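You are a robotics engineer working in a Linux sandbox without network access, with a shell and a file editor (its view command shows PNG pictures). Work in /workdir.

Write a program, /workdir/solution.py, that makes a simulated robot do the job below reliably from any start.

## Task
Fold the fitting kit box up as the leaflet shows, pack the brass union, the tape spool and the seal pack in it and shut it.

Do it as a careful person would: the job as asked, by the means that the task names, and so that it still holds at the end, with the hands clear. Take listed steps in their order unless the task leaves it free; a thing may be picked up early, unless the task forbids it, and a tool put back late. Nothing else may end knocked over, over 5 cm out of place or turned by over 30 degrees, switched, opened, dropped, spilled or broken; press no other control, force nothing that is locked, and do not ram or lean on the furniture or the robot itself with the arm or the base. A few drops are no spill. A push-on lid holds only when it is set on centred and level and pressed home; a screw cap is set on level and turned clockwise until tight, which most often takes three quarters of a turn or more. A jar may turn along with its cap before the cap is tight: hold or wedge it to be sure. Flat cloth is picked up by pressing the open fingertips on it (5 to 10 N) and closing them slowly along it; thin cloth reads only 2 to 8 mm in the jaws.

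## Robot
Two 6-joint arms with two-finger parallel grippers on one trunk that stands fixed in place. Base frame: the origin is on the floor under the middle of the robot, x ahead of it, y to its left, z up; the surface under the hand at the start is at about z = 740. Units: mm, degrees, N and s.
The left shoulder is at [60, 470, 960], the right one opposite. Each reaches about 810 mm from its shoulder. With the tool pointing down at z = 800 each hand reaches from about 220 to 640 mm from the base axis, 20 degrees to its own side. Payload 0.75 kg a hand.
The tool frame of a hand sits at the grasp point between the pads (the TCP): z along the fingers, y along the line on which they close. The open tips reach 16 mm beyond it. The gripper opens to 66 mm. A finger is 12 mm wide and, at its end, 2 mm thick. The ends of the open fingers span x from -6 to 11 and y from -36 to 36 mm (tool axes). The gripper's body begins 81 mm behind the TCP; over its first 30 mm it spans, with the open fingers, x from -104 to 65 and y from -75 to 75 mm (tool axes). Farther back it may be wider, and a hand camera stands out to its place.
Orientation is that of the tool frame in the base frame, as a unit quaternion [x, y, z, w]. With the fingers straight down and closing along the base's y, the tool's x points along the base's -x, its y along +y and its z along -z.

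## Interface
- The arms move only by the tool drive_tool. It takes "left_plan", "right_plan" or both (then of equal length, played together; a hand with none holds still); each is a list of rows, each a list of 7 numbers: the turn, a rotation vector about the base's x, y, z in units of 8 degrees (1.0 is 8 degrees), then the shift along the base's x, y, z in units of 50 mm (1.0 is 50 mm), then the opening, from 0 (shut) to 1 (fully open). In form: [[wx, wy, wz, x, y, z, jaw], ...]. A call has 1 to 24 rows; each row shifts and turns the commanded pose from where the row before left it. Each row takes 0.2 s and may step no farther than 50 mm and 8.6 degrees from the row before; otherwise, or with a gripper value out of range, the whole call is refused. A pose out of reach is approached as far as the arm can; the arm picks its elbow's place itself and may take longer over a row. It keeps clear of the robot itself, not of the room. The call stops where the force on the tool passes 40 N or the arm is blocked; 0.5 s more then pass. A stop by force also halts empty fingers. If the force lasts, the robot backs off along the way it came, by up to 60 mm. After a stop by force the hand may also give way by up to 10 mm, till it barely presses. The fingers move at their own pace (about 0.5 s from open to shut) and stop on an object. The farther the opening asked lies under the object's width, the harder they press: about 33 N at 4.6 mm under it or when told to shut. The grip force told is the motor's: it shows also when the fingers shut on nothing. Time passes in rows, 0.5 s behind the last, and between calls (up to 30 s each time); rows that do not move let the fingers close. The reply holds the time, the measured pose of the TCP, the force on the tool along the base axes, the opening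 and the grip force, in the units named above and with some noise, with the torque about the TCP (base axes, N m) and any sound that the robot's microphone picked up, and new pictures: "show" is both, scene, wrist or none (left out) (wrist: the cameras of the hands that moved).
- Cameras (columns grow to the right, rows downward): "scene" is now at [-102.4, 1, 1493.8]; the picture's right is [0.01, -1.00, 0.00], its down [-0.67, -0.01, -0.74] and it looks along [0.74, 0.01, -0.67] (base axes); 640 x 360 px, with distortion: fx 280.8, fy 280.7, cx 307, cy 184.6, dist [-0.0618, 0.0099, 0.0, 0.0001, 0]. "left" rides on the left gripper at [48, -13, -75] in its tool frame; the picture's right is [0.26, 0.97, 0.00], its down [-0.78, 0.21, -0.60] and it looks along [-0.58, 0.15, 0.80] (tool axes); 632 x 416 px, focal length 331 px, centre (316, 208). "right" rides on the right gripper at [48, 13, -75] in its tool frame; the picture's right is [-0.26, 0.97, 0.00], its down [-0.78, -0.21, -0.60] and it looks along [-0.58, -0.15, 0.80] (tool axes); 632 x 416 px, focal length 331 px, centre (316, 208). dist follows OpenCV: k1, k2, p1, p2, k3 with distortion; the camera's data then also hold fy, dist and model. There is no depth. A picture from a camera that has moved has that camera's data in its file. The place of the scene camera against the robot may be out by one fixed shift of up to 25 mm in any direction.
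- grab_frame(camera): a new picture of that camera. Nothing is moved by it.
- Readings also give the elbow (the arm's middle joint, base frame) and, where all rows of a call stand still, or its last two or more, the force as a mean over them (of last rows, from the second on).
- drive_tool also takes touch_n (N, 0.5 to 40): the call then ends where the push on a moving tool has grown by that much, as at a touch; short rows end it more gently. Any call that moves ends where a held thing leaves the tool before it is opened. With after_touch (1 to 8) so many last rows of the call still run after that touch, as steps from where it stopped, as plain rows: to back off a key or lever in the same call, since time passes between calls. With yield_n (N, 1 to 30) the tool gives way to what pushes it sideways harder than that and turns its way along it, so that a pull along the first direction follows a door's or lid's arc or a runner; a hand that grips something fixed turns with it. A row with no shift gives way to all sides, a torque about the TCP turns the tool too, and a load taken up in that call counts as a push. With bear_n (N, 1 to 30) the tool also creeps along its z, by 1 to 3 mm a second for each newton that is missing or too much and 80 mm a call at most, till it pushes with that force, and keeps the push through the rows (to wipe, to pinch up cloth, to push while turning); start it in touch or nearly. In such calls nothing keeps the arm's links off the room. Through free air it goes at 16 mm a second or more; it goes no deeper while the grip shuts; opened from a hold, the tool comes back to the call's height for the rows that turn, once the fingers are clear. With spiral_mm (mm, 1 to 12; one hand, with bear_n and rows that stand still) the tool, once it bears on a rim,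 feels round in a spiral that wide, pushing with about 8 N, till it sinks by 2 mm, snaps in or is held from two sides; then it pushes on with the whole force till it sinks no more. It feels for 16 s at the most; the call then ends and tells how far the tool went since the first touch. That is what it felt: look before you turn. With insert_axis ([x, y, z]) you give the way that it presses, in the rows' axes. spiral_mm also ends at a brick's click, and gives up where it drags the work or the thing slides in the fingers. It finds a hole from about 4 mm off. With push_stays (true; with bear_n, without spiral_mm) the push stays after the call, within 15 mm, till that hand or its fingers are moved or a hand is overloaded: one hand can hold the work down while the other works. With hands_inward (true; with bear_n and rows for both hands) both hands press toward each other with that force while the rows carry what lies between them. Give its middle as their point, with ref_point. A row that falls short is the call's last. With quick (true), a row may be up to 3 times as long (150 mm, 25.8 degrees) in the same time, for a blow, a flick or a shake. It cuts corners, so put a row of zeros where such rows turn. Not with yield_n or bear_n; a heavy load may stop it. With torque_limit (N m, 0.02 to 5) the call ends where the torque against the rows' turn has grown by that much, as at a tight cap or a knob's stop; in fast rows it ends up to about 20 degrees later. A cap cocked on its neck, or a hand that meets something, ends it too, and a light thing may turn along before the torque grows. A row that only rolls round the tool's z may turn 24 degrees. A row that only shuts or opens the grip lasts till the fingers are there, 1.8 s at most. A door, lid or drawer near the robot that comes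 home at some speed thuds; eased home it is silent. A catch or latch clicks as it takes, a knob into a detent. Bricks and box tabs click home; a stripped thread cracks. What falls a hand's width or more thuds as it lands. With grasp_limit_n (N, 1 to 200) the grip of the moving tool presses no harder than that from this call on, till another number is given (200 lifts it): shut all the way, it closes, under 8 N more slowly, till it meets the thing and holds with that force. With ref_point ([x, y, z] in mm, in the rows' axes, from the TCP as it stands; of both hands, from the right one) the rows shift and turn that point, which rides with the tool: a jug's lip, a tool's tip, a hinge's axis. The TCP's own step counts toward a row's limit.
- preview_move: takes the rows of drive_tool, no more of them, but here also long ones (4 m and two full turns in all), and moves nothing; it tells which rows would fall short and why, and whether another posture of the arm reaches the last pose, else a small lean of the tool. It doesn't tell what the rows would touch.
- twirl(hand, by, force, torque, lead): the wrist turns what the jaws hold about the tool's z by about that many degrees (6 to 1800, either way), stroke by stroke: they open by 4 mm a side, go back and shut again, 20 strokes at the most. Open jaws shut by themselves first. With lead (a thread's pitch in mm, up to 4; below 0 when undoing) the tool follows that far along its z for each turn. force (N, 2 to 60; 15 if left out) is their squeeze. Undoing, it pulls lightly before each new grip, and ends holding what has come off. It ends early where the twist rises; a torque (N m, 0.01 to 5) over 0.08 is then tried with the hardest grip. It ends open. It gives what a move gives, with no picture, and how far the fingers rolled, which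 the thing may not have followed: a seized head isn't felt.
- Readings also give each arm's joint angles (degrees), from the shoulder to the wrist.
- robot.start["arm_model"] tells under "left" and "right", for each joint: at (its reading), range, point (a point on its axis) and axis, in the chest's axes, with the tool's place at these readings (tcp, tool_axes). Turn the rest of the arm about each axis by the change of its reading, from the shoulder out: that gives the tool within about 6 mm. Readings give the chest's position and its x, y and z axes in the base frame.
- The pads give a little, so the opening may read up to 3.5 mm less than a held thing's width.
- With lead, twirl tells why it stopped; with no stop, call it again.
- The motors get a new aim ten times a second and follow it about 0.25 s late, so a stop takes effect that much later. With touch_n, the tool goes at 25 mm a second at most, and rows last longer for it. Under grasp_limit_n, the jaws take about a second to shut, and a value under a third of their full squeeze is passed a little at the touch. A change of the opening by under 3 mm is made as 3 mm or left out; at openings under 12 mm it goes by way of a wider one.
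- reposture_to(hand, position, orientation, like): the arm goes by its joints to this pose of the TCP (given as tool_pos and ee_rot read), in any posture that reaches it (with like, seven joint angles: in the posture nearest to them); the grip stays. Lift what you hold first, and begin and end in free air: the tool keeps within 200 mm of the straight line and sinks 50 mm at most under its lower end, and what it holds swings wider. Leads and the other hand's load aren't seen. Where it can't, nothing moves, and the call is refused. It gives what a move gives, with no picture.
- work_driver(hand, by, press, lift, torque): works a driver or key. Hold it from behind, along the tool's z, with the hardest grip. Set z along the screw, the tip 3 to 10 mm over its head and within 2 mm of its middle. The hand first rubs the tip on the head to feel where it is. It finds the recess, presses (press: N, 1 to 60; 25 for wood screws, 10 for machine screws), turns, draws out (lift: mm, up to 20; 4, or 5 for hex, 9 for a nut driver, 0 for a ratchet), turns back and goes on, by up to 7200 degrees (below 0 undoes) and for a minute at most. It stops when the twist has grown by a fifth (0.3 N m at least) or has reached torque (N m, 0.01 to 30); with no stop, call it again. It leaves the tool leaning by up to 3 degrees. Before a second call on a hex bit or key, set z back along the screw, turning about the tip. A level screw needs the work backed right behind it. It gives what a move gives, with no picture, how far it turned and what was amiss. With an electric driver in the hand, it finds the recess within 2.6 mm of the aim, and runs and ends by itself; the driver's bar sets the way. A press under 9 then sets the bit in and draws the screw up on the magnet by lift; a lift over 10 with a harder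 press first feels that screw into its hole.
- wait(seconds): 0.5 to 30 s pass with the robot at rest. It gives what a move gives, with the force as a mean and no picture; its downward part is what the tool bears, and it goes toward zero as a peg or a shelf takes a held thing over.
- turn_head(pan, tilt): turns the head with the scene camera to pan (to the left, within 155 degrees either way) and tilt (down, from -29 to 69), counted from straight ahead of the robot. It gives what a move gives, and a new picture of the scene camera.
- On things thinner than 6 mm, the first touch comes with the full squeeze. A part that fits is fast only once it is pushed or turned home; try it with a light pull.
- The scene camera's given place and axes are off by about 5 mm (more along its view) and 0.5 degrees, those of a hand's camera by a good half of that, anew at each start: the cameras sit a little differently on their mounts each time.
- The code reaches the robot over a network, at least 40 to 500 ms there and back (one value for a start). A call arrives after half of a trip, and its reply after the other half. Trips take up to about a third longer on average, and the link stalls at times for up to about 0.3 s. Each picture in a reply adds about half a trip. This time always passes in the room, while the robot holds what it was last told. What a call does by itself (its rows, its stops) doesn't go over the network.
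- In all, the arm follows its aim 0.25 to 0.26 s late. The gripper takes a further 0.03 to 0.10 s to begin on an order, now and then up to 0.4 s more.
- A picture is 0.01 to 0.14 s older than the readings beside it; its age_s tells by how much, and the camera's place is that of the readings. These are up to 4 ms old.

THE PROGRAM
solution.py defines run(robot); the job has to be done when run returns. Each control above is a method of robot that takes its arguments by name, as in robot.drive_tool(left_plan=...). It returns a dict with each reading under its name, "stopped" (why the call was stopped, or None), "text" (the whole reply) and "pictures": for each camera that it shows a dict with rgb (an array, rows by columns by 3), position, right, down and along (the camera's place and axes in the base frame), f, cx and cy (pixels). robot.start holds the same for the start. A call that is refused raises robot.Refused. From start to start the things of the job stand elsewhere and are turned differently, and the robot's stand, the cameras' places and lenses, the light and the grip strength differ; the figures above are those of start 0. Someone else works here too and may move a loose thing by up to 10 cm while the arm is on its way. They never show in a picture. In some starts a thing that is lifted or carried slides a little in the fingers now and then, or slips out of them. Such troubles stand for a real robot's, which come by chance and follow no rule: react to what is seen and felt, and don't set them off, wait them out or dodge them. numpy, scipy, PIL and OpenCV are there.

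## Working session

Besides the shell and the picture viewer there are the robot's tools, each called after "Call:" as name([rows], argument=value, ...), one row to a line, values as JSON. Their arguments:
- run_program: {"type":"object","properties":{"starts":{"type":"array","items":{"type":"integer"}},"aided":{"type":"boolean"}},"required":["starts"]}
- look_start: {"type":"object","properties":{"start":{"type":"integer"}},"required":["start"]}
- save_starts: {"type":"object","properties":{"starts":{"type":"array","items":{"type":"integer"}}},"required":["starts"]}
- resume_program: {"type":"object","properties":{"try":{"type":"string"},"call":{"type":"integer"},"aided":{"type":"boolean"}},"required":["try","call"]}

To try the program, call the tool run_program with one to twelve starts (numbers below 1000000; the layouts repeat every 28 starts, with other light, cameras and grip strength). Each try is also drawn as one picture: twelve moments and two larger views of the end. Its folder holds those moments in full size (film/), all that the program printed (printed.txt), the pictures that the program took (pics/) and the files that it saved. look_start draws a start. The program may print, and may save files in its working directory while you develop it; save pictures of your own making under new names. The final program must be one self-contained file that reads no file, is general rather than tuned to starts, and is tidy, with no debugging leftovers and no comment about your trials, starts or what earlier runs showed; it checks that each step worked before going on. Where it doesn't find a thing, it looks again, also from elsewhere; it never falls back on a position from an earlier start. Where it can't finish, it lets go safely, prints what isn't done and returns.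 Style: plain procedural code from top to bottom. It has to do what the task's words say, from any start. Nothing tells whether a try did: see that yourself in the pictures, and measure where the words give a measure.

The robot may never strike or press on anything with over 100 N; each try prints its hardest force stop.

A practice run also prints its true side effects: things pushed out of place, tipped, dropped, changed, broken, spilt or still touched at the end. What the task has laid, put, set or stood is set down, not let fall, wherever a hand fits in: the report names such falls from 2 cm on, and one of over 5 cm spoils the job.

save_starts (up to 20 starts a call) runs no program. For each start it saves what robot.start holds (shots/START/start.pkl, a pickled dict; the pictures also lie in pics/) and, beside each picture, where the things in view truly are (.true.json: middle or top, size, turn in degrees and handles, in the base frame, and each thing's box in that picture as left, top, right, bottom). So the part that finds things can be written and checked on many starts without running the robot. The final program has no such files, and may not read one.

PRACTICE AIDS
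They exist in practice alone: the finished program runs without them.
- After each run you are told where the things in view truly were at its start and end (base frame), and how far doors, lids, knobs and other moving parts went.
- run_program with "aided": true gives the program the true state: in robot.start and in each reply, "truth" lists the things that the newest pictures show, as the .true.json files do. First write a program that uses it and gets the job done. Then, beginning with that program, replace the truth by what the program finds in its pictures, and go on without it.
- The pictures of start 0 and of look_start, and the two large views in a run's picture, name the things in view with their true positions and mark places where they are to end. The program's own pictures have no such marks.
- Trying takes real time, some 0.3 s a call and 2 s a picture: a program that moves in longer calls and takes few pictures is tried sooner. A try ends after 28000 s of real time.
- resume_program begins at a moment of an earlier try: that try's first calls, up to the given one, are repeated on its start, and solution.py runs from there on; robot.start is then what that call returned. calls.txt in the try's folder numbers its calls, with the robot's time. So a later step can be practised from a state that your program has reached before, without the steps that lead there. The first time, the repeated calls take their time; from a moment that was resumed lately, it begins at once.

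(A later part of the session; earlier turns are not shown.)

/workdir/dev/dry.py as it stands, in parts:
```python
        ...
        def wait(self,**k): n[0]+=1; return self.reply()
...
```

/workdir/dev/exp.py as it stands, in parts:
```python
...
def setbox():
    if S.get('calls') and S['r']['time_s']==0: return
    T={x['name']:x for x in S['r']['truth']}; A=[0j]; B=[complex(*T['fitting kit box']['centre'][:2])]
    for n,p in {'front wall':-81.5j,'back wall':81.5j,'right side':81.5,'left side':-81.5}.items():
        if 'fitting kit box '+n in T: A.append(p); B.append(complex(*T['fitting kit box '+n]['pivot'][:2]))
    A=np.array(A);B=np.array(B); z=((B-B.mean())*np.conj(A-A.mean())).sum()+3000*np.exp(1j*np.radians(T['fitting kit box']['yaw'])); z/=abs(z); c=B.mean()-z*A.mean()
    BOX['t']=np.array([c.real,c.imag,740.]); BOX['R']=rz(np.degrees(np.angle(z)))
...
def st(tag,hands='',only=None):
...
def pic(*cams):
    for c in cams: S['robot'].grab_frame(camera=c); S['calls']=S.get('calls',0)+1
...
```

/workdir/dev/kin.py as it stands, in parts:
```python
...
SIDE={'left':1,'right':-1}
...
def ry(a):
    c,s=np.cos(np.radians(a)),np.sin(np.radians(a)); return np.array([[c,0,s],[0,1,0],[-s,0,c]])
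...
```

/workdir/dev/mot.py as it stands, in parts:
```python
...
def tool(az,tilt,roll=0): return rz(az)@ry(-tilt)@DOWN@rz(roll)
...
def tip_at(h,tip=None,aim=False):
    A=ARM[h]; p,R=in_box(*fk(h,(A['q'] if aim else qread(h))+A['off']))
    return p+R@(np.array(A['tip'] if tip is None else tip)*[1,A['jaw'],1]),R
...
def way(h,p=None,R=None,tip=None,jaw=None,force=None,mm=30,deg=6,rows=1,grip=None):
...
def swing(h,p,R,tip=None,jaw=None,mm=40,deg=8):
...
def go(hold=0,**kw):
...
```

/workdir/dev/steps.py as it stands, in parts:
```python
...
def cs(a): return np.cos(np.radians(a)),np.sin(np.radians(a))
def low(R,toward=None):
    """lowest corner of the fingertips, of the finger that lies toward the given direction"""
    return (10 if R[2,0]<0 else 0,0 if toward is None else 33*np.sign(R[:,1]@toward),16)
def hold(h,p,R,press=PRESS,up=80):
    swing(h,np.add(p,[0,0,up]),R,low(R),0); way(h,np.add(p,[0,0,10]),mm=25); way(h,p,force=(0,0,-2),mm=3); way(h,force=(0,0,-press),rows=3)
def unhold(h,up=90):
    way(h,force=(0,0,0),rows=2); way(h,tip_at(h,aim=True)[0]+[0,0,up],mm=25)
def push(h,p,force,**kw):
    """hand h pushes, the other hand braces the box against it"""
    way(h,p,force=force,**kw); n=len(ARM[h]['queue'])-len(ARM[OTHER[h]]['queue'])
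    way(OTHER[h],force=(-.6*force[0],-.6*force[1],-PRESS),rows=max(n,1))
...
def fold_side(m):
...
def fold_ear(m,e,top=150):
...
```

```bash
cd /workdir; cat dev/exp.py dev/steps.py dev/e9.py dev/mk.sh dev/dry.py
```

```text
import pickle,base64
np.set_printoptions(linewidth=200,suppress=True,precision=1)
def setbox():
    if S.get('calls') and S['r']['time_s']==0: return
    T={x['name']:x for x in S['r']['truth']}; A=[0j]; B=[complex(*T['fitting kit box']['centre'][:2])]
    for n,p in {'front wall':-81.5j,'back wall':81.5j,'right side':81.5,'left side':-81.5}.items():
        if 'fitting kit box '+n in T: A.append(p); B.append(complex(*T['fitting kit box '+n]['pivot'][:2]))
    A=np.array(A);B=np.array(B); z=((B-B.mean())*np.conj(A-A.mean())).sum()+3000*np.exp(1j*np.radians(T['fitting kit box']['yaw'])); z/=abs(z); c=B.mean()-z*A.mean()
    BOX['t']=np.array([c.real,c.imag,740.]); BOX['R']=rz(np.degrees(np.angle(z)))
SH={'inner wall':'iw','wall top':'wt','front wall':'fw','right front ear':'rfe','left front ear':'lfe','right back ear':'rbe','left back ear':'lbe','right side':'rs','left side':'ls','right lid wing':'rw','left lid wing':'lw','back wall':'bw','lid':'lid','lid flap':'fl'}
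ANG={}
def st(tag,hands='',only=None):
    r=S['r']; s=f"#{S.get('calls',0)} {tag}"; f=lambda v:' '.join(f'{x:.0f}' for x in v)
    for h in SIDE:
        if h[0] in hands:
            p,R=tip_at(h); pa,Ra=tip_at(h,aim=True)
            s+=f" {h[0]}:{p} e[{f(p-pa)}] r[{f(Rot.from_matrix(R@Ra.T).as_rotvec(degrees=True))}] F[{f(BOX['R'].T@r[h+'_wrist_force'])}] g{r[h+'_grip_width']:.0f}"
    for x in r.get('truth',[]):
        if x['name']=='fitting kit box':
            d=BOX['R'].T@(x['centre']-BOX['t']); y=(x['yaw']-np.degrees(np.arctan2(BOX['R'][1,0],BOX['R'][0,0]))+180)%360-180
            if max(abs(d[0]),abs(d[1]),abs(d[2]-1),abs(y),x['tilt'])>1.4: s+=f" box[{f(d)}] {y:.0f} t{x['tilt']}"
        if 'now' in x:
            k=SH[x['name'][16:]]
            if abs(x['now']-ANG.get(k,0))>.7: s+=f" {k}={x['now']:.0f}"; ANG[k]=x['now']
    print(' '.join(s.split()))
def pic(*cams):
    for c in cams: S['robot'].grab_frame(camera=c); S['calls']=S.get('calls',0)+1
def wait(t): S['r']=S['robot'].wait(seconds=t); S['calls']+=1
OFF13={'left':[0.14,0.07,-0.06,-0.42,0.11,-4.33],'right':[0.03,-0.58,0.45,0.9,-0.88,5.17]}
def begin13(robot):
    init(robot)
    for h in SIDE: ARM[h]['off']=np.array(OFF13[h])
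    if STATE:
        S['calls'],a,b=pickle.loads(base64.b64decode(STATE)); ARM.update(a); BOX.update(b)
    else: setbox()
def cam_tool(h):
    s=SIDE[h]; return np.array([48.4,-12.8*s,-74.5]),np.array([[.256*s,.9667,0],[-.776,.2055*s,-.596],[-.576,.1525*s,.803]]).T
def savelog(): pickle.dump(S['log'],open('log.pkl','wb'))
def run(robot):
    begin13(robot)
    try: main()
    finally: savelog()
PRESS=18
OTHER={'left':'right','right':'left'}
def cs(a): return np.cos(np.radians(a)),np.sin(np.radians(a))
def low(R,toward=None):
    """lowest corner of the fingertips, of the finger that lies toward the given direction"""
    return (10 if R[2,0]<0 else 0,0 if toward is None else 33*np.sign(R[:,1]@toward),16)
def hold(h,p,R,press=PRESS,up=80):
    swing(h,np.add(p,[0,0,up]),R,low(R),0); way(h,np.add(p,[0,0,10]),mm=25); way(h,p,force=(0,0,-2),mm=3); way(h,force=(0,0,-press),rows=3)
def unhold(h,up=90):
    way(h,force=(0,0,0),rows=2); way(h,tip_at(h,aim=True)[0]+[0,0,up],mm=25)
def push(h,p,force,**kw):
    """hand h pushes, the other hand braces the box against it"""
    way(h,p,force=force,**kw); n=len(ARM[h]['queue'])-len(ARM[OTHER[h]]['queue'])
    way(OTHER[h],force=(-.6*force[0],-.6*force[1],-PRESS),rows=max(n,1))
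def drag(x,y,yaw):
    spots={'left':((0,-120,3),tool(115,10)),'right':((0,120,3),tool(-115,10))}
    for h in SIDE: hold(h,*spots[h],press=15)
    go(); st('down','lr')
    t0=BOX['t'].copy(); a0=np.degrees(np.arctan2(BOX['R'][1,0],BOX['R'][0,0])); da=(yaw-a0+180)%360-180; d=np.array([x,y,740])-t0
    n=int(max(np.linalg.norm(d)/10,abs(da)/3))+1
    for t in np.arange(1,n+1)/n:
        BOX.update(t=t0+d*t,R=rz(a0+da*t))
        for h in SIDE:
            v=spots[h][0]-tip_at(h,aim=True)[0]; way(h,*spots[h],force=v/np.linalg.norm(v)*4+[0,0,-15],mm=99,deg=99)
    go(); st('dragged','lr')
    for h in SIDE: unhold(h)
    go(); st('up')
def lift_edge(h,hinge,out,length,R,tops=(25,35),F=14):
    """friction lift of a flat flap whose edge lies length beyond hinge along out"""
    hinge,out=np.array(hinge,float),np.array(out,float); up=np.array([0,0,1.]); edge=hinge+out*length
    swing(h,edge+out*8+up*70,R,low(R,out),1)
    for attempt in range(5):
        way(h,edge+out*7+up*10,mm=20); way(h,edge+out*6,force=-3*up,mm=3); go(1)
        push(h,edge-out,-5*out-2*up,mm=4); push(h,None,-F*out-up,rows=3)
        for a in np.arange(5,tops[attempt>0]+1,5):
            c,s=cs(a); push(h,hinge+length*(out*c+up*s),-out*F*np.interp(a,[20,40],[1,.65]),mm=5)
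        go(); st('lifted',h[0])
        if attempt and (tip_at(h)[0]-tip_at(h,aim=True)[0])@out>-9: return True
        push(h,None,np.zeros(3),rows=3); way(h,edge+out*10+up*30,mm=15); go(); st('let go'); setbox()
    return False
def fold_side(m):
    h='left'; out=np.array([m,0,0.])
    hold('right',(-50*m,35,3),tool(-90,20,180)); go(); setbox()
    if not lift_edge(h,(81.5*m,-20,0),out,51,ry(m*5)@tool(90,15 if m>0 else 25,180)): raise ValueError('no lift')
    for a,H in ((45,8),(60,6),(75,5),(90,4.5)):
        c,s=cs(a); push(h,(m*(83+51*c),-20,51*s-np.interp(a,[35,90],[0,13])),-H*out,mm=6)
    for a in (105,120,135):
        c,s=cs(a); push(h,(m*(81.5+38*c+1.5*s),-20,1.5+38*s-1.5*c),4.5*np.array([-m*s,0,c]),mm=6)
    go(); st('over','l'); wait(25 if m>0 else 5); st('waited')
    push(h,(m*112,-20,45),np.zeros(3),mm=10); way(h,(m*100,-50,100)); unhold('right',70); go(); st('free')
def fold_ear(m,e,top=150):
    h='left' if e<0 else 'right'; hinge=np.array([m*82,e*78.1,0]); arm=np.array([0,e*35,26.])
    R=tool(90*e,0,0 if m>0 else 180)
    swing(h,hinge+arm+[m*5,0,70],R,(5,0,16),.7); way(h,hinge+arm+[m*5,0,0],mm=20); way(h,hinge+arm,jaw=0,rows=3); go(1); st('grip',h[0])
    for a in range(10,top+1,10):
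        T=rz(m*e*a); way(h,hinge+T@arm,T@R,deg=5.1)
        if a in(30,90,top): go(); st(f'a{a}',h[0])
    wait(4)
    T=rz(m*e*85)
    for a in range(top-10,84,-10): T=rz(m*e*a); way(h,hinge+T@arm,T@R,deg=10,jaw=.3)
    way(h,hinge+T@arm+[0,0,70],mm=20); go(); st('free')
def main():
    setbox()
    swing('right',(0,220,120),tool(-90,20,180)); go()
    for h in SIDE:
        hold(h,(0,0,3),tool(115*SIDE[h],10),press=14); go(); st('down',h[0])
        for p,mm in (((40,0,3),10),((0,0,3),3),((0,-30,3),6),((0,0,3),6)):
            v=p-tip_at(h,aim=True)[0]; way(h,force=v/np.linalg.norm(v)*5+[0,0,-14],rows=2); way(h,p,mm=mm); go(); st(f'to{p}',h[0])
        unhold(h); swing(h,(0,-200*SIDE[h],120),tool(90*SIDE[h],15,180)); go(); setbox()
    fold_side(1)
    swing('left',(-60,-80,110),tool(90,25,180)); swing('right',(0,70,90),tool(-90,20,180)); go()
    fold_side(-1)
    hold('right',(0,55,3),tool(-90,20,180)); go(); setbox()
    fold_ear(1,-1); pic('scene'); setbox(); fold_ear(-1,-1); pic('scene','left')
#!/bin/bash
# mk.sh experiment.py [rundir call]
cd /workdir; cat dev/kin.py dev/mot.py dev/exp.py dev/steps.py $1 > solution.py
python3 - "$2" "$3" >> solution.py <<'P'
import sys,pickle,base64
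if sys.argv[1]:
    L=[x for x in pickle.load(open(f'runs/{sys.argv[1]}/log.pkl','rb')) if x[0]<=int(sys.argv[2])]; x=L[-1]
    print('STATE=',base64.b64encode(pickle.dumps((int(sys.argv[2]),)+x[1:3])))
else: print('STATE=None')
P
"""dry run of solution.py on an ideal robot: reach and hand-hand clearance"""
import sys,pickle,numpy as np,runpy,io,contextlib
from scipy.spatial import cKDTree
from scipy.spatial.transform import Rotation as Rot
def boxpts(x,y,z,s=7):
    g=[np.linspace(a,b,max(2,int(abs(b-a)/s)+1)) for a,b in (x,y,z)]; P=np.stack(np.meshgrid(*g,indexing='ij'),-1); m=np.zeros(P.shape[:3],bool)
    m[[0,-1]]=m[:,[0,-1]]=m[:,:,[0,-1]]=True; return P[m]
def handpts(side,jaw):
    P=[boxpts((-17,28),(-75,75),(-105,-78)),boxpts((42,68),(-15*side-13,-15*side+13),(-98,-72)),boxpts((-38,16),(-18,18),(-145,-105)),boxpts((-106,-36),(-27,27),(-150,-95)),boxpts((-30,30),(-35,35),(-225,-145))]
    for z in np.arange(16,-78,-5.):
        x=[np.interp(-z,[-16,50,78],v) for v in ([0,-18,-17],[10,35,28])]; y=[np.interp(-z,[-16,50,78],v) for v in ([0,3,3],[1.5,23,23])]
        F=boxpts(x,y,(z,z),5)+[0,33*jaw,0]; P+=[F,F*[1,-1,1]]
    return np.vstack(P)
def main(start=13,file='solution.py',quiet=True):
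    G=runpy.run_path(file); G=G['run'].__globals__; s=pickle.load(open(f'/workdir/shots/{start}/start.pkl','rb'))
    import json
    s['truth']=json.load(open(f'/workdir/shots/{start}/pics/000_scene.true.json'))['things']
    ARM=G['ARM']; hist={'left':[],'right':[]}; cur={}; qr=G['queue_row']; n=[0]
    def queue_row(h,q,jaw,*a): qr(h,q,jaw,*a); hist[h].append((q,jaw))
    G['queue_row']=queue_row; G['savelog']=lambda:0
    class R:
        start=s
        class Refused(Exception): pass
        def reply(self):
            r=dict(s); r['text']=''
            for h in ARM:
                q=ARM[h]['q']; p,M=G['fk'](h,q); r[h+'_tool_pos']=p; r[h+'_ee_rot']=Rot.from_matrix(M).as_quat(); r[h+'_joint angles']=np.insert(q,2,0); r[h+'_grip_width']=66*ARM[h]['jaw']
            return r
        def drive_tool(self,**k):
            n[0]+=1; best=(999,0); low=999; plat=999; reach=0; q1=-99; q4=999
            for h in ARM: cur.setdefault(h,(ARM[h]['q'],ARM[h]['jaw']))
            for i in range(max(map(len,hist.values()))):
                P={}
                for h in ARM:
                    if i<len(hist[h]): cur[h]=hist[h][i]
                    q,j=cur[h]; p,M,J,_=G['fk'](h,q+ARM[h]['off'],True); H=handpts(G['SIDE'][h],j); P[h]=H@M.T+p
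                    low=min(low,P[h][H[:,2]<-40,2].min()-740); reach=max(reach,np.linalg.norm(J[4]-J[0])); q1=max(q1,q[1]); q4=min(q4,abs(q[4]))
                    plat=min(plat,np.linalg.norm(np.maximum(P[h][:,[0,2]]-[180,835],0),axis=1).min())
                    P[h]=np.vstack([P[h]]+[J[4]+(J[2]-J[4])*t+d for t in np.linspace(0,1,15) for d in np.vstack([np.eye(3),-np.eye(3)])*28])
                d=cKDTree(P['left']).query(P['right'])[0].min(); best=min(best,(d,i))
            for h in hist: hist[h].clear()
            if best[0]<25 or low<10 or plat<15 or reach>592 or q1>66 or q4<15: print(f'call {n[0]} hands {best[0]:.0f}@{best[1]} low {low:.0f} platform {plat:.0f} reach {reach:.0f} q1 {q1:.0f} q4 {q4:.0f}',file=sys.stderr)
            return self.reply()
        def wait(self,**k): n[0]+=1; return self.reply()
        def grab_frame(self,**k): n[0]+=1; return s
    with contextlib.redirect_stdout(io.StringIO() if quiet else sys.stdout): G['run'](R())
    print('dry ok',n[0],'calls')
if __name__=='__main__': main(int(sys.argv[1]) if len(sys.argv)>1 else 13)
```

```bash
cd /workdir; cat dev/flat.py; ls start0 start0/pics; cat shots/13/pics/000_scene.true.json | head -150
```

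```text
import cv2
from scipy.ndimage import map_coordinates
HALF=np.array([(0,-188.4),(27.3,-188.4),(29.3,-191.4),(60.4,-191.4),(62.4,-188.4),(75.8,-188.4),(79,-133.4),(83,-133.4),(83,-79),(85,-79),(85,-138.1),(120.6,-138.1),(130.7,-118),(130.7,-78.8),(132.5,-78.8),(132.5,78.8),(130.7,78.8),(130.7,116.4),(120.6,136.6),(85,136.6),(85,79),(81.6,79),(81.6,133.4),(77.8,133.4),(77.8,139),(87.3,141.2),(99.4,151.3),(110.6,167.6),(120.1,186.3),(120.1,262.7),(78,279.5),(78,286.4),(72.4,286.4),(60.6,329),(0,329)],float)
SLOT=np.array([(26.5,-77.4),(26.5,-72.8),(63.2,-72.8),(63.2,-77.4),(26.5,-77.4)])
def flat_samples():
    P=[];N=[];C=[]
    for poly in (HALF,SLOT):
        for i,(a,b) in enumerate(zip(poly,poly[1:])):
            L=np.linalg.norm(b-a); d=(b-a)/L
            if L<7: continue
            n=int(L/5)
            for t in (np.arange(n)+1)/(n+1):
                for m in (1,-1):
                    P.append((a+(b-a)*t)*[m,1]); N.append([d[1]*m,-d[0]]); C.append(poly is HALF and i not in (7,9,18,19,21,24))
    return np.c_[P,np.zeros(len(P))],np.c_[N,np.zeros(len(P))],np.array(C)
FP,FN,FC=flat_samples()
def sm(im,q): return map_coordinates(im,[q[...,1],q[...,0]],order=1,mode='nearest')
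def fit_flat(pic,t,R):
    """t,R: camera in the frame of the blank's top face"""
    f=pic['rgb'].astype('f4'); H,W=f.shape[:2]
    fing=cv2.morphologyEx((f.max(2)<75).astype('u1'),cv2.MORPH_OPEN,np.ones((9,9)))
    fing=cv2.dilate(fing,np.ones((5,5))).astype('f4')
    g=cv2.GaussianBlur(f,(0,0),.7); ch=(g[...,0]-g[...,2])
    cardv=np.percentile(ch[fing==0],85); feat=np.clip(ch/cardv,-.5,1.2)
    def proj(x,P):
        c=(P-t-x[3:])@(Rot.from_rotvec(x[:3]).as_matrix()@R); return c[:,:2]/np.maximum(c[:,2:],5)*pic['f']+[pic['cx']-.5,pic['cy']-.5]
    x=np.zeros(6); pri=np.array([1/.05]*3+[1/10]*3)
    for rng in (45,35,25,16,10,6,4,3,2.5,2.5):
        k=FC if rng>5 else np.ones(len(FP),bool); P,N=FP[k],FN[k]
        u=proj(x,P); tn=proj(x,P+np.cross([0,0,1],N))-u; un=np.c_[tn[:,1],-tn[:,0]]; un/=np.linalg.norm(un,axis=1)[:,None]+1e-9
        un*=np.sign(((proj(x,P+N)-u)*un).sum(1))[:,None]
        s=np.arange(-rng,rng+.01,1 if rng>5 else .25); q=u[:,None]+un[:,None]*s[None,:,None]
        if rng>5: d=3; G=sm(feat,q-un[:,None]*d)-sm(feat,q+un[:,None]*d); th=.45
        else: d=.8; G=sm(g[...,0],q-un[:,None]*d)-sm(g[...,0],q+un[:,None]*d); th=18
        bad=(sm(fing,q+un[:,None]*d)>0)|(sm(fing,q)>0)|(q<2).any(2)|(q>[W-3,H-3]).any(2)
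        G[bad]=0; G*=1-.3*(s/rng)**2; j=G.argmax(1); ok=(G.max(1)>th)&~bad[:,len(s)//2]
        tgt=(u+un*s[j][:,None])[ok]; P=P[ok]; un=un[ok]
        for _ in range(3):
            r=((proj(x,P)-tgt)*un).sum(1); J=np.stack([((proj(x+e,P)-tgt)*un).sum(1)-r for e in np.eye(6)*1e-4],1)/1e-4
            c=max(rng/4,.6); w=1/(1+(r/c)**2)/c**2*.3
            Hh=J.T@(J*w[:,None])+np.diag(pri**2); x=x-np.linalg.solve(Hh,J.T@(w*r)+pri**2*x)
    return t+x[3:],Rot.from_rotvec(x[:3]).as_matrix()@R,int((abs(r)<1).sum()),np.median(abs(r)) if len(r) else 9,Hh
def cam_of(pic): return np.array(pic['position']),np.array([pic['right'],pic['down'],pic['along']]).T
def true_box(truth):
    T={x['name']:x for x in truth}; A=[];B=[]
    K={'fitting kit box':(0,0),'inner wall':(0,-164.6),'front wall':(0,-107.2),'back wall':(0,107.2),'lid':(0,209.3),'lid flap':(0,306.9),'right side':(107.2,0),'left side':(-107.2,0),'right lid wing':(96.6,212.6),'left lid wing':(-96.6,212.6),'right front ear':(107.1,-107.5),'left front ear':(-107.1,-107.5),'right back ear':(107.1,106.8),'left back ear':(-107.1,106.8),'wall top':(0,-136.1)}
    for n,p in K.items():
        n=n if n.startswith('fit') else 'fitting kit box '+n
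        if n in T: A.append(complex(*p)); B.append(complex(*T[n]['centre'][:2]))
    A=np.array(A);B=np.array(B); z=((B-B.mean())*np.conj(A-A.mean())).sum(); z/=abs(z); c=B.mean()-z*A.mean()
    return np.array([c.real,c.imag,743.]),rz(np.degrees(np.angle(z)))
start0:
pics

start0/pics:
000_left.json
000_left.png
000_right.json
000_right.png
000_scene.json
000_scene.png
{"time_s": 0.0, "things": [{"name": "fitting kit box", "centre": [434.0, 18.0, 741.0], "size": [163.0, 163.0, 3.0], "yaw": -168.0, "tilt": 0, "foot_top_z": [740.0, 743.0], "box": [277, 157, 343, 211]}, {"name": "brass union", "centre": [547.0, 306.0, 752.0], "size": [38.0, 38.0, 25.0], "yaw": -64.0, "tilt": 0, "foot_top_z": [740.0, 765.0], "box": [210, 143, 223, 156]}, {"name": "fitting kit box inside", "top": [435.0, 16.0, 743.0], "size": [136.0, 126.0], "yaw": -168.0}, {"name": "tape spool", "centre": [466.0, 386.0, 749.0], "size": [52.0, 52.0, 18.0], "yaw": 74.0, "tilt": 0, "foot_top_z": [740.0, 758.0], "box": [176, 161, 195, 178]}, {"name": "seal pack", "centre": [347.0, -353.0, 751.0], "size": [62.0, 42.0, 22.0], "yaw": 55.0, "tilt": 0, "foot_top_z": [740.0, 762.0], "box": [429, 195, 459, 221]}, {"name": "fitting kit box right back ear", "centre": [351.0, -109.0, 741.0], "handles": [[360.0, -129.0, 741.0]], "moves": "turns", "axis": [-0.98, -0.2, 0.0], "pivot": [345.0, -81.0, 741.0], "now": 0.0, "shut_open": [90.0, 0.0], "box": [342, 199, 366, 216]}, {"name": "fitting kit box right front ear", "centre": [308.0, 101.0, 741.0], "handles": [[307.0, 124.0, 741.0]], "moves": "turns", "axis": [0.98, 0.2, 0.0], "pivot": [313.0, 72.0, 741.0], "now": -0.0, "shut_open": [90.0, 0.0], "box": [264, 211, 288, 228]}, {"name": "fitting kit box right lid wing", "centre": [383.0, -210.0, 741.0], "handles": [[370.0, -225.0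, 741.0]], "moves": "turns", "axis": [-0.2, 0.98, 0.0], "pivot": [401.0, -203.0, 741.0], "now": 0.0, "shut_open": [90.0, 0.0], "box": [363, 189, 410, 207]}, {"name": "fitting kit box inner wall", "centre": [401.0, 179.0, 741.0], "handles": [[397.0, 196.0, 741.0]], "moves": "turns", "axis": [0.98, 0.2, 0.0], "pivot": [406.0, 154.0, 741.0], "now": -0.0, "shut_open": [90.0, 0.0], "box": [241, 167, 263, 214]}, {"name": "fitting kit box wall top", "centre": [407.0, 151.0, 741.0], "moves": "turns", "axis": [0.98, 0.2, 0.0], "pivot": [407.0, 148.0, 741.0], "now": -0.0, "shut_open": [90.0, 0.0], "box": [258, 167, 266, 213]}, {"name": "fitting kit box right side", "centre": [329.0, -4.0, 741.0], "moves": "turns", "axis": [-0.2, 0.98, 0.0], "pivot": [354.0, 1.0, 741.0], "now": -0.0, "shut_open": [90.0, 0.0], "box": [285, 201, 347, 226]}, {"name": "fitting kit box front wall", "centre": [412.0, 123.0, 741.0], "moves": "turns", "axis": [0.98, 0.2, 0.0], "pivot": [418.0, 98.0, 741.0], "now": -0.0, "shut_open": [90.0, 0.0], "box": [260, 164, 284, 213]}, {"name": "fitting kit box back wall", "centre": [456.0, -87.0, 741.0], "moves": "turns", "axis": [-0.98, -0.2, 0.0], "pivot": [451.0, -62.0, 741.0], "now": -0.0, "shut_open": [90.0, 0.0], "box": [330, 155, 361, 201]}, {"name": "fitting kit box lid", "centre": [477.0, -187.0, 741.0], "moves": "turns", "axis": [-0.98, -0.2, 0.0], "pivot": [461.0, -112.0, 741.0], "now": 0.0, "shut_open": [90.0, 0.0], "box": [347, 149, 412, 197]}, {"name": "fitting kit box left front ear", "centre": [517.0, 145.0, 741.0], "handles": [[503.0, 165.0, 741.0]], "moves": "turns", "axis": [0.98, 0.2, 0.0], "pivot": [524.0, 116.0, 741.0], "now": -0.0, "shut_open": [90.0, 0.0], "box": [257, 152, 278, 167]}, {"name": "fitting kit box lid flap", "centre": [497.0, -283.0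, 741.0], "handles": [[499.0, -296.0, 741.0]], "moves": "turns", "axis": [-0.98, -0.2, 0.0], "pivot": [492.0, -262.0, 741.0], "now": 0.0, "shut_open": [90.0, 0.0], "box": [395, 150, 423, 187]}]}
```

```bash
cd /workdir; ls -la pics tmp runs/020_start13 runs/020_start13/pics; cat runs/020_start13/calls.txt | head -30; cat runs/020_start13/printed.txt | head -60
```

```text
pics:
total 8
drwxr-xr-x 2 agent agent 4096 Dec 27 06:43 .
drwxr-xr-x 8 agent agent 4096 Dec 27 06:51 ..

runs/020_start13:
total 1596
drwxr-xr-x  4 agent agent    4096 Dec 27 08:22 .
drwxr-xr-x 21 agent agent    4096 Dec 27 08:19 ..
-rw-r--r--  1 agent agent     822 Jan  1  1970 calls.txt
drwxr-xr-x  2 agent agent    4096 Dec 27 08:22 film
-rw-r--r--  1 agent agent 1352506 Jan  1  1970 film.png
-rw-r--r--  1 agent agent  235106 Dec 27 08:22 log.pkl
drwxr-xr-x  2 agent agent    4096 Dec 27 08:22 pics
-rw-r--r--  1 agent agent    2122 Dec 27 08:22 printed.txt
-rw-r--r--  1 agent agent   13153 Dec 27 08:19 solution.py

runs/020_start13/pics:
total 2588
drwxr-xr-x 2 agent agent   4096 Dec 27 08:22 .
drwxr-xr-x 4 agent agent   4096 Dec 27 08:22 ..
-rw-r--r-- 1 agent agent    192 Jan  1  1970 000_left.json
-rw-r--r-- 1 agent agent 402722 Jan  1  1970 000_left.png
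-rw-r--r-- 1 agent agent    199 Jan  1  1970 000_right.json
-rw-r--r-- 1 agent agent 393822 Jan  1  1970 000_right.png
-rw-r--r-- 1 agent agent    268 Jan  1  1970 000_scene.json
-rw-r--r-- 1 agent agent 351015 Jan  1  1970 000_scene.png
-rw-r--r-- 1 agent agent    269 Jan  1  1970 005_scene.json
-rw-r--r-- 1 agent agent 349433 Jan  1  1970 005_scene.png
-rw-r--r-- 1 agent agent    273 Jan  1  1970 041_scene.json
-rw-r--r-- 1 agent agent 352155 Jan  1  1970 041_scene.png
-rw-r--r-- 1 agent agent    273 Jan  1  1970 052_scene.json
-rw-r--r-- 1 agent agent 352329 Jan  1  1970 052_scene.png
-rw-r--r-- 1 agent agent    196 Jan  1  1970 053_left.json
-rw-r--r-- 1 agent agent 393245 Jan  1  1970 053_left.png

tmp:
total 11144
drwxr-xr-x 2 agent agent    4096 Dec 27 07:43 .
drwxr-xr-x 8 agent agent    4096 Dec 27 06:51 ..
-rw-r--r-- 1 agent agent 1599008 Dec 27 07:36 a.png
-rw-r--r-- 1 agent agent  111601 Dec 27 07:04 cal.pkl
-rw-r--r-- 1 agent agent     909 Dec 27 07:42 kp.py
-rw-r--r-- 1 agent agent     608 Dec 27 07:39 kp2.py
-rw-r--r-- 1 agent agent    1446 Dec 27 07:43 plat.py
-rw-r--r-- 1 agent agent 3099206 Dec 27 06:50 scenes0.png
-rw-r--r-- 1 agent agent 3139000 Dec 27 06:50 scenes18.png
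-rw-r--r-- 1 agent agent  346737 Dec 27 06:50 scenes27.png
-rw-r--r-- 1 agent agent 3068000 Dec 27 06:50 scenes9.png
-rw-r--r-- 1 agent agent    1517 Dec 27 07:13 t.py
-rw-r--r-- 1 agent agent    1117 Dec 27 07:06 t2.py
-rw-r--r-- 1 agent agent    1121 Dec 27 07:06 t3.py
1 4.9 s drive_tool
2 7.0 s drive_tool
3 8.9 s drive_tool
4 9.2 s grab_frame
5 14.4 s drive_tool
6 17.8 s drive_tool
7 20.6 s drive_tool
8 22.3 s drive_tool
9 24.5 s drive_tool
10 28.5 s drive_tool
11 39.3 s wait
12 42.3 s drive_tool
13 44.2 s drive_tool
14 47.5 s drive_tool
15 50.6 s drive_tool
16 52.4 s drive_tool
17 54.6 s drive_tool
18 58.6 s drive_tool
19 69.4 s wait
20 72.4 s drive_tool
21 75.6 s drive_tool
22 78.4 s drive_tool
23 80.6 s drive_tool
24 82.2 s drive_tool
25 83.8 s drive_tool
26 85.3 s drive_tool
27 86.9 s drive_tool
28 88.5 s drive_tool
29 90.9 s drive_tool
30 91.2 s grab_frame
#1 down l:[ 0.8 -120.5 1.8] e[1 -0 -1] r[0 0 -0] F[-0 1 21] g0 r:[ 0.4 119.3 4.6] e[0 -1 2] r[-0 -0 1] F[2 0 26] g0
#2 dragged l:[ 1.5 -120.5 2.2] e[2 -1 -1] r[0 -0 -0] F[-9 4 11] g0 r:[-11. 123.4 4.2] e[-11 3 1] r[-0 1 -1] F[-11 -4 12] g0 box[-20 1 1] 9 t0 wt=1
#3 up box[-19 0 2] 8 t0
#6 hold r:[-51. 35. 5.3] e[-1 -0 2] r[-0 1 1] F[7 6 24] g0
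#7 down l:[140.7 -20.8 0.4] e[2 -1 0] r[0 -0 -0] F[3 -8 14] g66
#8 in l:[131.5 -20.1 0.4] e[0 -0 0] r[-0 0 -1] F[18 -10 10] g66
#9 lifted l:[125.3 -24. 22.6] e[2 -4 -7] r[-1 -0 -1] F[13 -3 -6] g66 box[-2 -2 1] -1 t0 rs=26
#10 over l:[ 48.4 -26. 24.8] e[-7 -6 -5] r[-1 0 1] F[7 -8 2] g66 box[-2 -2 1] -1 t0 rs=7
#11 waited box[-2 -2 1] -1 t0
#12 free
#14 hold r:[51.6 37.6 4.6] e[1 0 2] r[-0 0 1] F[3 4 30] g0
#15 down l:[-139.3 -20.3 0.5] e[-1 -0 1] r[0 0 -0] F[3 -4 9] g65
#16 in l:[-131.9 -20.3 0.9] e[-0 -0 1] r[0 -0 -0] F[-19 1 -1] g66
#17 lifted l:[-124.6 -25.5 23.6] e[-1 -6 -6] r[-1 -1 0] F[-19 7 -6] g66 box[1 -3 1] 2 t0 ls=27
#18 over l:[-55.3 -20.1 29. ] e[0 -0 -0] r[-0 0 -0] F[-9 6 1] g66 box[1 -3 1] 2 t0 ls=134
#19 waited box[1 -3 1] 2 t0 ls=134
#20 free box[1 -3 1] 2 t0 ls=80
#23 a30 l:[ 71.1 -116.3 26. ] e[-1 0 -1] r[0 0 -0] F[5 -5 2] g16
#24 a60 l:[ 51.9 -105. 25.7] e[-0 0 -1] r[0 0 -0] F[3 -7 2] g49
#25 a90 l:[ 42.9 -81.8 26.2] e[1 1 -1] r[0 0 -0] F[4 -7 2] g66
#26 a120 l:[ 47.7 -57.1 25.2] e[2 2 -2] r[0 0 -0] F[4 -7 2] g66
#27 mid l:[ 89.9 -41.9 24.8] e[2 0 -2] r[0 -0 -0] F[5 -8 2] g39
#28 pinch l:[ 83.3 -37.5 24.6] e[-2 1 -2] r[0 0 -0] F[4 -8 3] g20
#29 free
#32 a30 l:[ -75.4 -118.3 25.3] e[-3 -2 -2] r[-0 0 1] F[-9 3 -5] g16 lfe=14 fw=-2 ls=103
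#33 a60 l:[ -66.4 -116.6 28.3] e[-14 -11 1] r[0 1 1] F[4 -11 4] g49 box[-0 -1 3] 0 t1 lfe=15 bw=1 ls=111 fw=-4 wt=2 iw=2 rbe=1
#34 a90 l:[ -67.3 -101.3 30.4] e[-25 -18 3] r[-0 1 2] F[3 -14 4] g65 box[-0 -1 3] 0 t1 lbe=-1 ls=114
#35 a120 l:[-59.5 -66.5 29.9] e[-13 -7 3] r[0 1 1] F[4 -10 4] g66 bw=0 lfe=0 ls=132 fw=-0 wt=0
#36 mid l:[-100.7 -50.8 29.5] e[-13 -9 2] r[0 1 1] F[4 -10 4] g39 ls=130
#37 pinch l:[-92.4 -42.1 27.7] e[-7 -4 1] r[0 0 1] F[8 -10 3] g20 ls=115
#38 free box[1 -2 1] 1 t0 ls=80
```

View /workdir/start0/pics/000_scene.png

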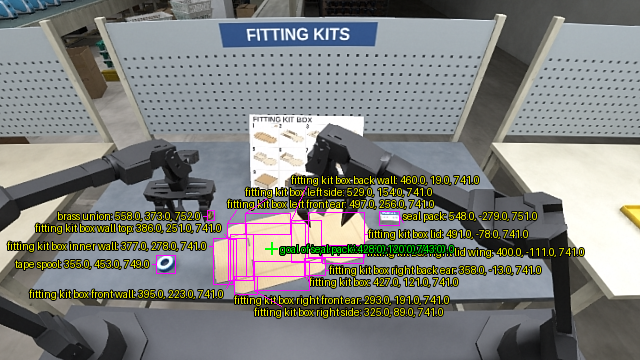

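```bash
cd /workdir; cat > dev/e9.py <<'E'
def main():
    setbox()
    swing('right',(0,220,120),tool(-90,20,180)); go()
    for h in SIDE:
        hold(h,(0,0,3),tool(115*SIDE[h],10),press=14); go(); st('down',h[0])
        for p,mm in (((40,0,3),10),((0,0,3),3),((0,-30,3),6),((0,0,3),6)):
            v=p-tip_at(h,aim=True)[0]; way(h,force=v/np.linalg.norm(v)*5+[0,0,-14],rows=2); way(h,p,mm=mm); go(); st(f'to{p}',h[0])
        unhold(h); swing(h,(0,-200*SIDE[h],120),tool(90*SIDE[h],15,180)); go(); setbox()
    fold_side(1)
    swing('left',(-60,-80,110),tool(90,25,180)); swing('right',(0,70,90),tool(-90,20,180)); go()
    fold_side(-1)
    hold('right',(0,72,3),tool(-90,28,180)); go(); setbox()
    fold_ear(1,-1); pic('scene'); setbox(); fold_ear(-1,-1); pic('scene','left')
E
dev/mk.sh dev/e9.py 020_start13 3; python3 dev/dry.py
```

```text
dry ok 54 callscall 16 hands 58@6 low 58 platform 122 reach 590 q1 67 q4 50
call 17 hands 58@0 low 58 platform 122 reach 590 q1 67 q4 50
call 36 hands 17@14 low 54 platform 77 reach 550 q1 53 q4 35
call 38 hands 18@0 low 54 platform 77 reach 543 q1 50 q4 35
call 43 hands 17@9 low 48 platform 70 reach 480 q1 42 q4 30
call 45 hands 17@1 low 48 platform 74 reach 480 q1 42 q4 30
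```

Call:
resume_program(try="020_start13", call=3, aided=true)

```text
start 13: the program crashed; ended at 62 s after 15 calls; force stops 0; side effects: kit box is still touched; picture: runs/021_start13/film.png
truly, at the start (base frame, mm): fitting kit box middle [434.0, 18.0, 741.0], turned -168.0 degrees; brass union middle [547.0, 306.0, 752.0], turned -64.0 degrees; fitting kit box inside top [435.0, 16.0, 743.0], turned -168.0 degrees; tape spool middle [466.0, 386.0, 749.0], turned 74.0 degrees; seal pack middle [347.0, -353.0, 751.0], turned 55.0 degrees; fitting kit box right back ear middle [351.0, -109.0, 741.0], turned to 0.0 degrees (shut 90.0, open 0.0); fitting kit box right front ear middle [308.0, 101.0, 741.0], turned to -0.0 degrees (shut 90.0, open 0.0); fitting kit box right lid wing middle [383.0, -210.0, 741.0], turned to 0.0 degrees (shut 90.0, open 0.0); fitting kit box inner wall middle [401.0, 179.0, 741.0], turned to -0.0 degrees (shut 90.0, open 0.0); fitting kit box wall top middle [407.0, 151.0, 741.0], turned to -0.0 degrees (shut 90.0, open 0.0); fitting kit box right side middle [329.0, -4.0, 741.0], turned to -0.0 degrees (shut 90.0, open 0.0); fitting kit box front wall middle [412.0, 123.0, 741.0], turned to -0.0 degrees (shut 90.0, open 0.0); fitting kit box back wall middle [456.0, -87.0, 741.0], turned to -0.0 degrees (shut 90.0, open 0.0); fitting kit box lid middle [477.0, -187.0, 741.0], turned to 0.0 degrees (shut 90.0, open 0.0); fitting kit box left front ear middle [517.0, 145.0, 741.0], turned to -0.0 degrees (shut 90.0, open 0.0); fitting kit box lid flap middle [497.0, -283.0, 741.0], turned to 0.0 degrees (shut 90.0, open 0.0)
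truly, at the end (base frame, mm): fitting kit box middle [417.0, 33.0, 741.0], turned -172.0 degrees; brass union middle [547.0, 306.0, 752.0], turned -64.0 degrees; fitting kit box inside top [418.0, 31.0, 743.0], turned -172.0 degrees; tape spool middle [466.0, 386.0, 749.0], turned 74.0 degrees; seal pack middle [347.0, -353.0, 751.0], turned 55.0 degrees; fitting kit box right side middle [311.0, 19.0, 742.0], turned to 0.4 degrees (shut 90.0, open 0.0); fitting kit box front wall middle [403.0, 139.0, 742.0], turned to 0.1 degrees (shut 90.0, open 0.0); fitting kit box back wall middle [432.0, -73.0, 741.0], turned to 0.1 degrees (shut 90.0, open 0.0); fitting kit box left side middle [524.0, 47.0, 742.0], turned to 0.4 degrees (shut 90.0, open 0.0); fitting kit box wall top middle [399.0, 168.0, 742.0], turned to 0.6 degrees (shut 90.0, open 0.0); fitting kit box inner wall middle [396.0, 196.0, 742.0], turned to -0.0 degrees (shut 90.0, open 0.0); fitting kit box right front ear middle [297.0, 125.0, 742.0], turned to 0.1 degrees (shut 90.0, open 0.0); fitting kit box right back ear middle [326.0, -87.0, 742.0], turned to 0.3 degrees (shut 90.0, open 0.0); fitting kit box left front ear middle [509.0, 154.0, 742.0], turned to 0.0 degrees (shut 90.0, open 0.0); fitting kit box lid middle [445.0, -174.0, 742.0], turned to -0.1 degrees (shut 90.0, open 0.0); fitting kit box right lid wing middle [350.0, -190.0, 742.0], turned to 0.2 degrees (shut 90.0, open 0.0)
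truly, parts that move: fitting kit box right back ear turns from 90 (shut) to 0 (open) degrees: 0 at the start, 0 to 0.3 on the way, 0.3 at the end; fitting kit box right front ear turns from 90 (shut) to 0 (open) degrees: -0 at the start, -0 to 0.1 on the way, 0.1 at the end; fitting kit box right lid wing turns from 90 (shut) to 0 (open) degrees: 0 at the start, 0 to 0.2 on the way, 0.2 at the end; fitting kit box inner wall turns from 90 (shut) to 0 (open) degrees: -0 at the start, -0 to -0 on the way, -0 at the end; fitting kit box wall top turns from 90 (shut) to 0 (open) degrees: -0 at the start, -0 to 1.1 on the way, 0.6 at the end; fitting kit box right side turns from 90 (shut) to 0 (open) degrees: -0 at the start, -0 to 0.4 on the way, 0.4 at the end; fitting kit box front wall turns from 90 (shut) to 0 (open) degrees: -0 at the start, -0.1 to 0.3 on the way, 0.1 at the end; fitting kit box back wall turns from 90 (shut) to 0 (open) degrees: -0 at the start, -0 to 0.1 on the way, 0.1 at the end
#8 down l:[ 1.7 -0.2 2. ] e[2 -0 -1] r[0 0 -1] F[3 -4 20] g0 wt=1
#9 to(40, 0, 3) l:[34.7 -3.6 2.2] e[-5 -4 -1] r[0 -0 0] F[-11 7 10] g0 box[23 -1 1] 1 t0
#10 to(0, 0, 3) l:[9.3 4.1 2. ] e[9 4 -1] r[-0 -0 -1] F[13 -8 20] g0 box[-2 7 1] 1 t0
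#11 to(0, -30, 3) l:[ 5.8 -27.5 2.2] e[6 2 -1] r[-0 0 -1] F[-3 13 11] g0 box[-6 -25 1] 1 t0
#12 to(0, 0, 3) l:[-2.3 -2.7 2.2] e[-2 -3 -1] r[-0 -0 0] F[6 -16 20] g0 box[-14 0 1] 1 t0
#16 down r:[0.2 2.4 4.1] e[0 2 1] r[0 -0 0] F[3 3 24] g0
#17 to(40, 0, 3) r:[32.3 5.4 3.9] e[-8 5 1] r[-0 0 -1] F[-13 -7 12] g0 box[25 2 1] 1 t0
#18 to(0, 0, 3) r:[ 6.3 -5.4 4.1] e[6 -5 1] r[-0 0 1] F[16 9 22] g0 box[0 -8 1] 1 t0
Traceback (most recent call last):
  File "solution.py", line 146, in run
    try: main()
         ~~~~^^
  File "solution.py", line 215, in main
    v=p-tip_at(h,aim=True)[0]; way(h,force=v/np.linalg.norm(v)*5+[0,0,-14],rows=2); way(h,p,mm=mm); go(); st(f'to{p}',h[0])
                                                                                    ~~~^^^^^^^^^^^
  File "solution.py", line 76, in way
    queue_row(h,q-A['off'],j,f0+(f-f0)*t,grip)
    ~~~~~~~~~^^^^^^^^^^^^^^^^^^^^^^^^^^^^^^^^^
  File "solution.py", line 61, in queue_row
    if (q<LIM[:,0]+1).any() or (q>LIM[:,1]-1).any(): raise ValueError(f'{h} joint limit {q}')
                                                     ^^^^^^^^^^^^^^^^^^^^^^^^^^^^^^^^^^^^^^^^
ValueError: right joint limit [ 54.3  69.1  32.    2.3  70.4 -23.8]
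```

```bash
cd /workdir; cat > dev/e9.py <<'E'
def main():
    setbox()
    swing('right',(0,120,120),tool(-90,20,180)); swing('left',(0,-120,120),tool(90,15,180)); go()
    fold_side(1)
    swing('left',(-60,-80,110),tool(90,25,180)); swing('right',(0,70,90),tool(-90,20,180)); go()
    fold_side(-1)
    hold('right',(0,72,3),tool(-90,28,180)); go(); setbox()
    fold_ear(1,-1); pic('scene'); setbox(); fold_ear(-1,-1); pic('scene','left')
E
dev/mk.sh dev/e9.py 020_start13 3; python3 dev/dry.py
```

```text
dry ok 39 callscall 21 hands 17@14 low 54 platform 77 reach 550 q1 53 q4 35
call 23 hands 18@0 low 54 platform 77 reach 543 q1 50 q4 35
call 28 hands 17@9 low 48 platform 70 reach 480 q1 42 q4 30
call 30 hands 17@1 low 48 platform 74 reach 480 q1 42 q4 30
```

Call:
resume_program(try="020_start13", call=3, aided=true)

```text
start 13: the program ran to its end; ended at 155 s after 39 calls; force stops 0; side effects: kit box is still touched; picture: runs/022_start13/film.png
truly, at the start (base frame, mm): fitting kit box middle [434.0, 18.0, 741.0], turned -168.0 degrees; brass union middle [547.0, 306.0, 752.0], turned -64.0 degrees; fitting kit box inside top [435.0, 16.0, 743.0], turned -168.0 degrees; tape spool middle [466.0, 386.0, 749.0], turned 74.0 degrees; seal pack middle [347.0, -353.0, 751.0], turned 55.0 degrees; fitting kit box right back ear middle [351.0, -109.0, 741.0], turned to 0.0 degrees (shut 90.0, open 0.0); fitting kit box right front ear middle [308.0, 101.0, 741.0], turned to -0.0 degrees (shut 90.0, open 0.0); fitting kit box right lid wing middle [383.0, -210.0, 741.0], turned to 0.0 degrees (shut 90.0, open 0.0); fitting kit box inner wall middle [401.0, 179.0, 741.0], turned to -0.0 degrees (shut 90.0, open 0.0); fitting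 kit box wall top middle [407.0, 151.0, 741.0], turned to -0.0 degrees (shut 90.0, open 0.0); fitting kit box right side middle [329.0, -4.0, 741.0], turned to -0.0 degrees (shut 90.0, open 0.0); fitting kit box front wall middle [412.0, 123.0, 741.0], turned to -0.0 degrees (shut 90.0, open 0.0); fitting kit box back wall middle [456.0, -87.0, 741.0], turned to -0.0 degrees (shut 90.0, open 0.0); fitting kit box lid middle [477.0, -187.0, 741.0], turned to 0.0 degrees (shut 90.0, open 0.0); fitting kit box left front ear middle [517.0, 145.0, 741.0], turned to -0.0 degrees (shut 90.0, open 0.0); fitting kit box lid flap middle [497.0, -283.0, 741.0], turned to 0.0 degrees (shut 90.0, open 0.0)
truly, at the end (base frame, mm): fitting kit box middle [407.0, 37.0, 741.0], turned -174.0 degrees; brass union middle [547.0, 306.0, 752.0], turned -64.0 degrees; fitting kit box inside top [407.0, 36.0, 743.0], turned -174.0 degrees; tape spool middle [466.0, 386.0, 749.0], turned 74.0 degrees; seal pack middle [347.0, -353.0, 751.0], turned 55.0 degrees; fitting kit box back wall middle [419.0, -69.0, 741.0], turned to 0.2 degrees (shut 90.0, open 0.0); fitting kit box right back ear middle [313.0, -81.0, 744.0], turned to 0.1 degrees (shut 90.0, open 0.0); fitting kit box left back ear middle [525.0, -57.0, 745.0], turned to 0.2 degrees (shut 90.0, open 0.0); fitting kit box left front ear middle [501.0, 156.0, 745.0], turned to -0.0 degrees (shut 90.0, open 0.0); fitting kit box front wall middle [395.0, 144.0, 742.0], turned to 0.2 degrees (shut 90.0, open 0.0); fitting kit box lid middle [431.0, -170.0, 742.0], turned to -0.2 degrees (shut 90.0, open 0.0); fitting kit box wall top middle [392.0, 173.0, 742.0], turned to 0.8 degrees (shut 90.0, open 0.0); fitting kit box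 right side middle [301.0, 25.0, 744.0], turned to 5.2 degrees (shut 90.0, open 0.0); fitting kit box left side middle [513.0, 50.0, 745.0], turned to 7.8 degrees (shut 90.0, open 0.0); fitting kit box inner wall middle [388.0, 201.0, 742.0], turned to -0.0 degrees (shut 90.0, open 0.0); fitting kit box right lid wing middle [335.0, -185.0, 742.0], turned to 0.1 degrees (shut 90.0, open 0.0)
truly, parts that move: fitting kit box right back ear turns from 90 (shut) to 0 (open) degrees: 0 at the start, 0 to 0.2 on the way, 0.1 at the end; fitting kit box right front ear turns from 90 (shut) to 0 (open) degrees: -0 at the start, -0 to -0 on the way, 0 at the end; fitting kit box right lid wing turns from 90 (shut) to 0 (open) degrees: 0 at the start, 0 to 0.1 on the way, 0.1 at the end; fitting kit box inner wall turns from 90 (shut) to 0 (open) degrees: -0 at the start, -0 to -0 on the way, -0 at the end; fitting kit box wall top turns from 90 (shut) to 0 (open) degrees: -0 at the start, -0 to 1.1 on the way, 0.8 at the end; fitting kit box right side turns from 90 (shut) to 0 (open) degrees: -0 at the start, -0 to 22.4 on the way, 5.2 at the end; fitting kit box front wall turns from 90 (shut) to 0 (open) degrees: -0 at the start, -0.1 to 0.4 on the way, 0.2 at the end; fitting kit box back wall turns from 90 (shut) to 0 (open) degrees: -0 at the start, -0 to 0.3 on the way, 0.2 at the end
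#10 lifted l:[128.3 -24.1 11.7] e[1 -4 -10] r[-1 -0 -0] F[14 -2 -8] g66 box[-2 -2 1] -1 t0 rs=13 wt=1
#11 let go box[-2 -2 1] -1 t0 rs=0
#13 lifted l:[125.4 -25.1 20. ] e[2 -5 -9] r[-1 -0 -0] F[12 -3 -7] g66 box[-2 -2 1] -1 t0 rs=22
#14 over l:[ 47.6 -26.4 23.1] e[-8 -6 -6] r[-0 0 1] F[7 -8 3] g66 box[-2 -2 1] -1 t0 rs=5
#15 waited box[-2 -3 1] -1 t0
#16 free box[-2 -2 1] -1 t0
#20 lifted l:[-128.2 -24.3 13.9] e[-0 -4 -8] r[-0 -1 -0] F[-14 -1 -6] g66 box[2 -2 1] 2 t0 ls=15
#21 let go box[2 -2 1] 2 t0 ls=-0
#23 lifted l:[-124.2 -25.1 24. ] e[-1 -5 -5] r[-0 -0 0] F[-21 7 -5] g66 box[2 -2 1] 1 t0 ls=27
#24 over l:[-43.7 -19. 17. ] e[12 1 -12] r[-1 -1 -1] F[-9 8 -5] g66 box[2 -2 1] 1 t0 ls=8
#25 waited box[1 -2 1] 1 t0
#26 free box[2 -2 1] 1 t0
#28 grip l:[ 81.8 -112.7 22.8] e[-0 0 -3] r[-0 0 -0] F[4 -6 2] g0
#29 a30 l:[ 65.9 -108.1 23.2] e[1 0 -3] r[0 0 -0] F[5 -7 2] g0
#30 a90 l:[ 45.1 -78.9 22.5] e[-2 -1 -4] r[0 0 0] F[6 -7 2] g0
#31 a150 l:[ 62.7 -48.2 23.2] e[-2 -0 -3] r[-0 0 0] F[6 -9 2] g0
#33 free
#35 grip l:[ -82.5 -113.3 22.5] e[-1 -0 -3] r[0 0 -0] F[-9 9 -4] g0
#36 a30 l:[ -66.9 -109.1 21.7] e[-2 -1 -4] r[-0 0 0] F[-10 9 -4] g0
#37 a90 l:[-48.7 -79.4 23.5] e[-2 -1 -2] r[0 0 -0] F[8 -9 2] g0
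#38 a150 l:[-64.9 -47.6 23.9] e[-0 0 -2] r[-0 0 -0] F[9 -12 2] g0
#40 free
```

```bash
cd /workdir; python3 - <<'E'
s=open('dev/steps.py').read()
a=s.index('def lift_edge'); b=s.index('def fold_ear')
s=s[:a]+'''def crack(h,hinge,out,length,R,F=16,top=32,M=330):
    """friction lift of a flat flap whose edge lies length beyond hinge along out; leaves it a little raised"""
    hinge,out=np.array(hinge,float),np.array(out,float); up=np.array([0,0,1.]); edge=hinge+out*length
    swing(h,edge+out*8+up*70,R,low(R,out),1)
    way(h,edge+out*7+up*10,mm=20); way(h,edge+out*6,force=-3*up,mm=3); go(1)
    push(h,edge-out,-5*out-2*up,mm=4); push(h,None,-F*out-up,rows=3)
    for a in np.linspace(0,top,8)[1:]:
        c,s=cs(a); r=out*c+up*s; push(h,hinge+length*r,-F*r+(up*c-out*s)*M/length*np.interp(a,[0,12,25],[.3,1,.8]),mm=9)
    go(); st('cracked',h[0])
    push(h,hinge+length*r+out*10,np.zeros(3),rows=2); go(); st('let go')
def fold_side(m,t=10):
    h='left'; out=np.array([m,0,0.]); up=np.array([0,0,1.]); R=ry(m*5)@tool(90,15 if m>0 else 25,180)
    hold('right',(-50*m,35,3),tool(-90,20,180)); go(); setbox()
    crack(h,(81.5*m,-20,0),out,51,R); setbox()
    way(h,(m*140,-20,8),mm=10); way(h,(m*139,-20,1),mm=4); push(h,(m*131,-20,1),-5*out,mm=4)
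    for a,H in ((20,10),(32,10),(45,8),(60,6),(75,5),(90,4.5)):
        c,s=cs(a); push(h,(m*(83+51*c),-20,51*s-np.interp(a,[20,90],[8,13])),-H*out,mm=6)
        if a==45: go(); st('45','l')
    for a in (105,120,135):
        c,s=cs(a); push(h,(m*(81.5+38*c+1.5*s),-20,1.5+38*s-1.5*c),4.5*np.array([-m*s,0,c]),mm=6)
    go(); st('over','l'); wait(t); st('waited')
    push(h,(m*112,-20,45),np.zeros(3),mm=10); way(h,(m*100,-50,100)); unhold('right',70); go(); st('free')
'''+s[b:]
open('dev/steps.py','w').write(s)
E
sed -i 's/fold_side(1)/fold_side(1,25)/; s/fold_side(-1)/fold_side(-1,6)/' dev/e9.py
dev/mk.sh dev/e9.py 020_start13 3; python3 dev/dry.py
```

```text
dry ok 37 callscall 19 hands 17@13 low 54 platform 77 reach 545 q1 52 q4 35
call 21 hands 18@0 low 54 platform 77 reach 543 q1 50 q4 35
call 26 hands 17@9 low 48 platform 70 reach 480 q1 42 q4 30
call 28 hands 17@1 low 48 platform 74 reach 480 q1 42 q4 30
```

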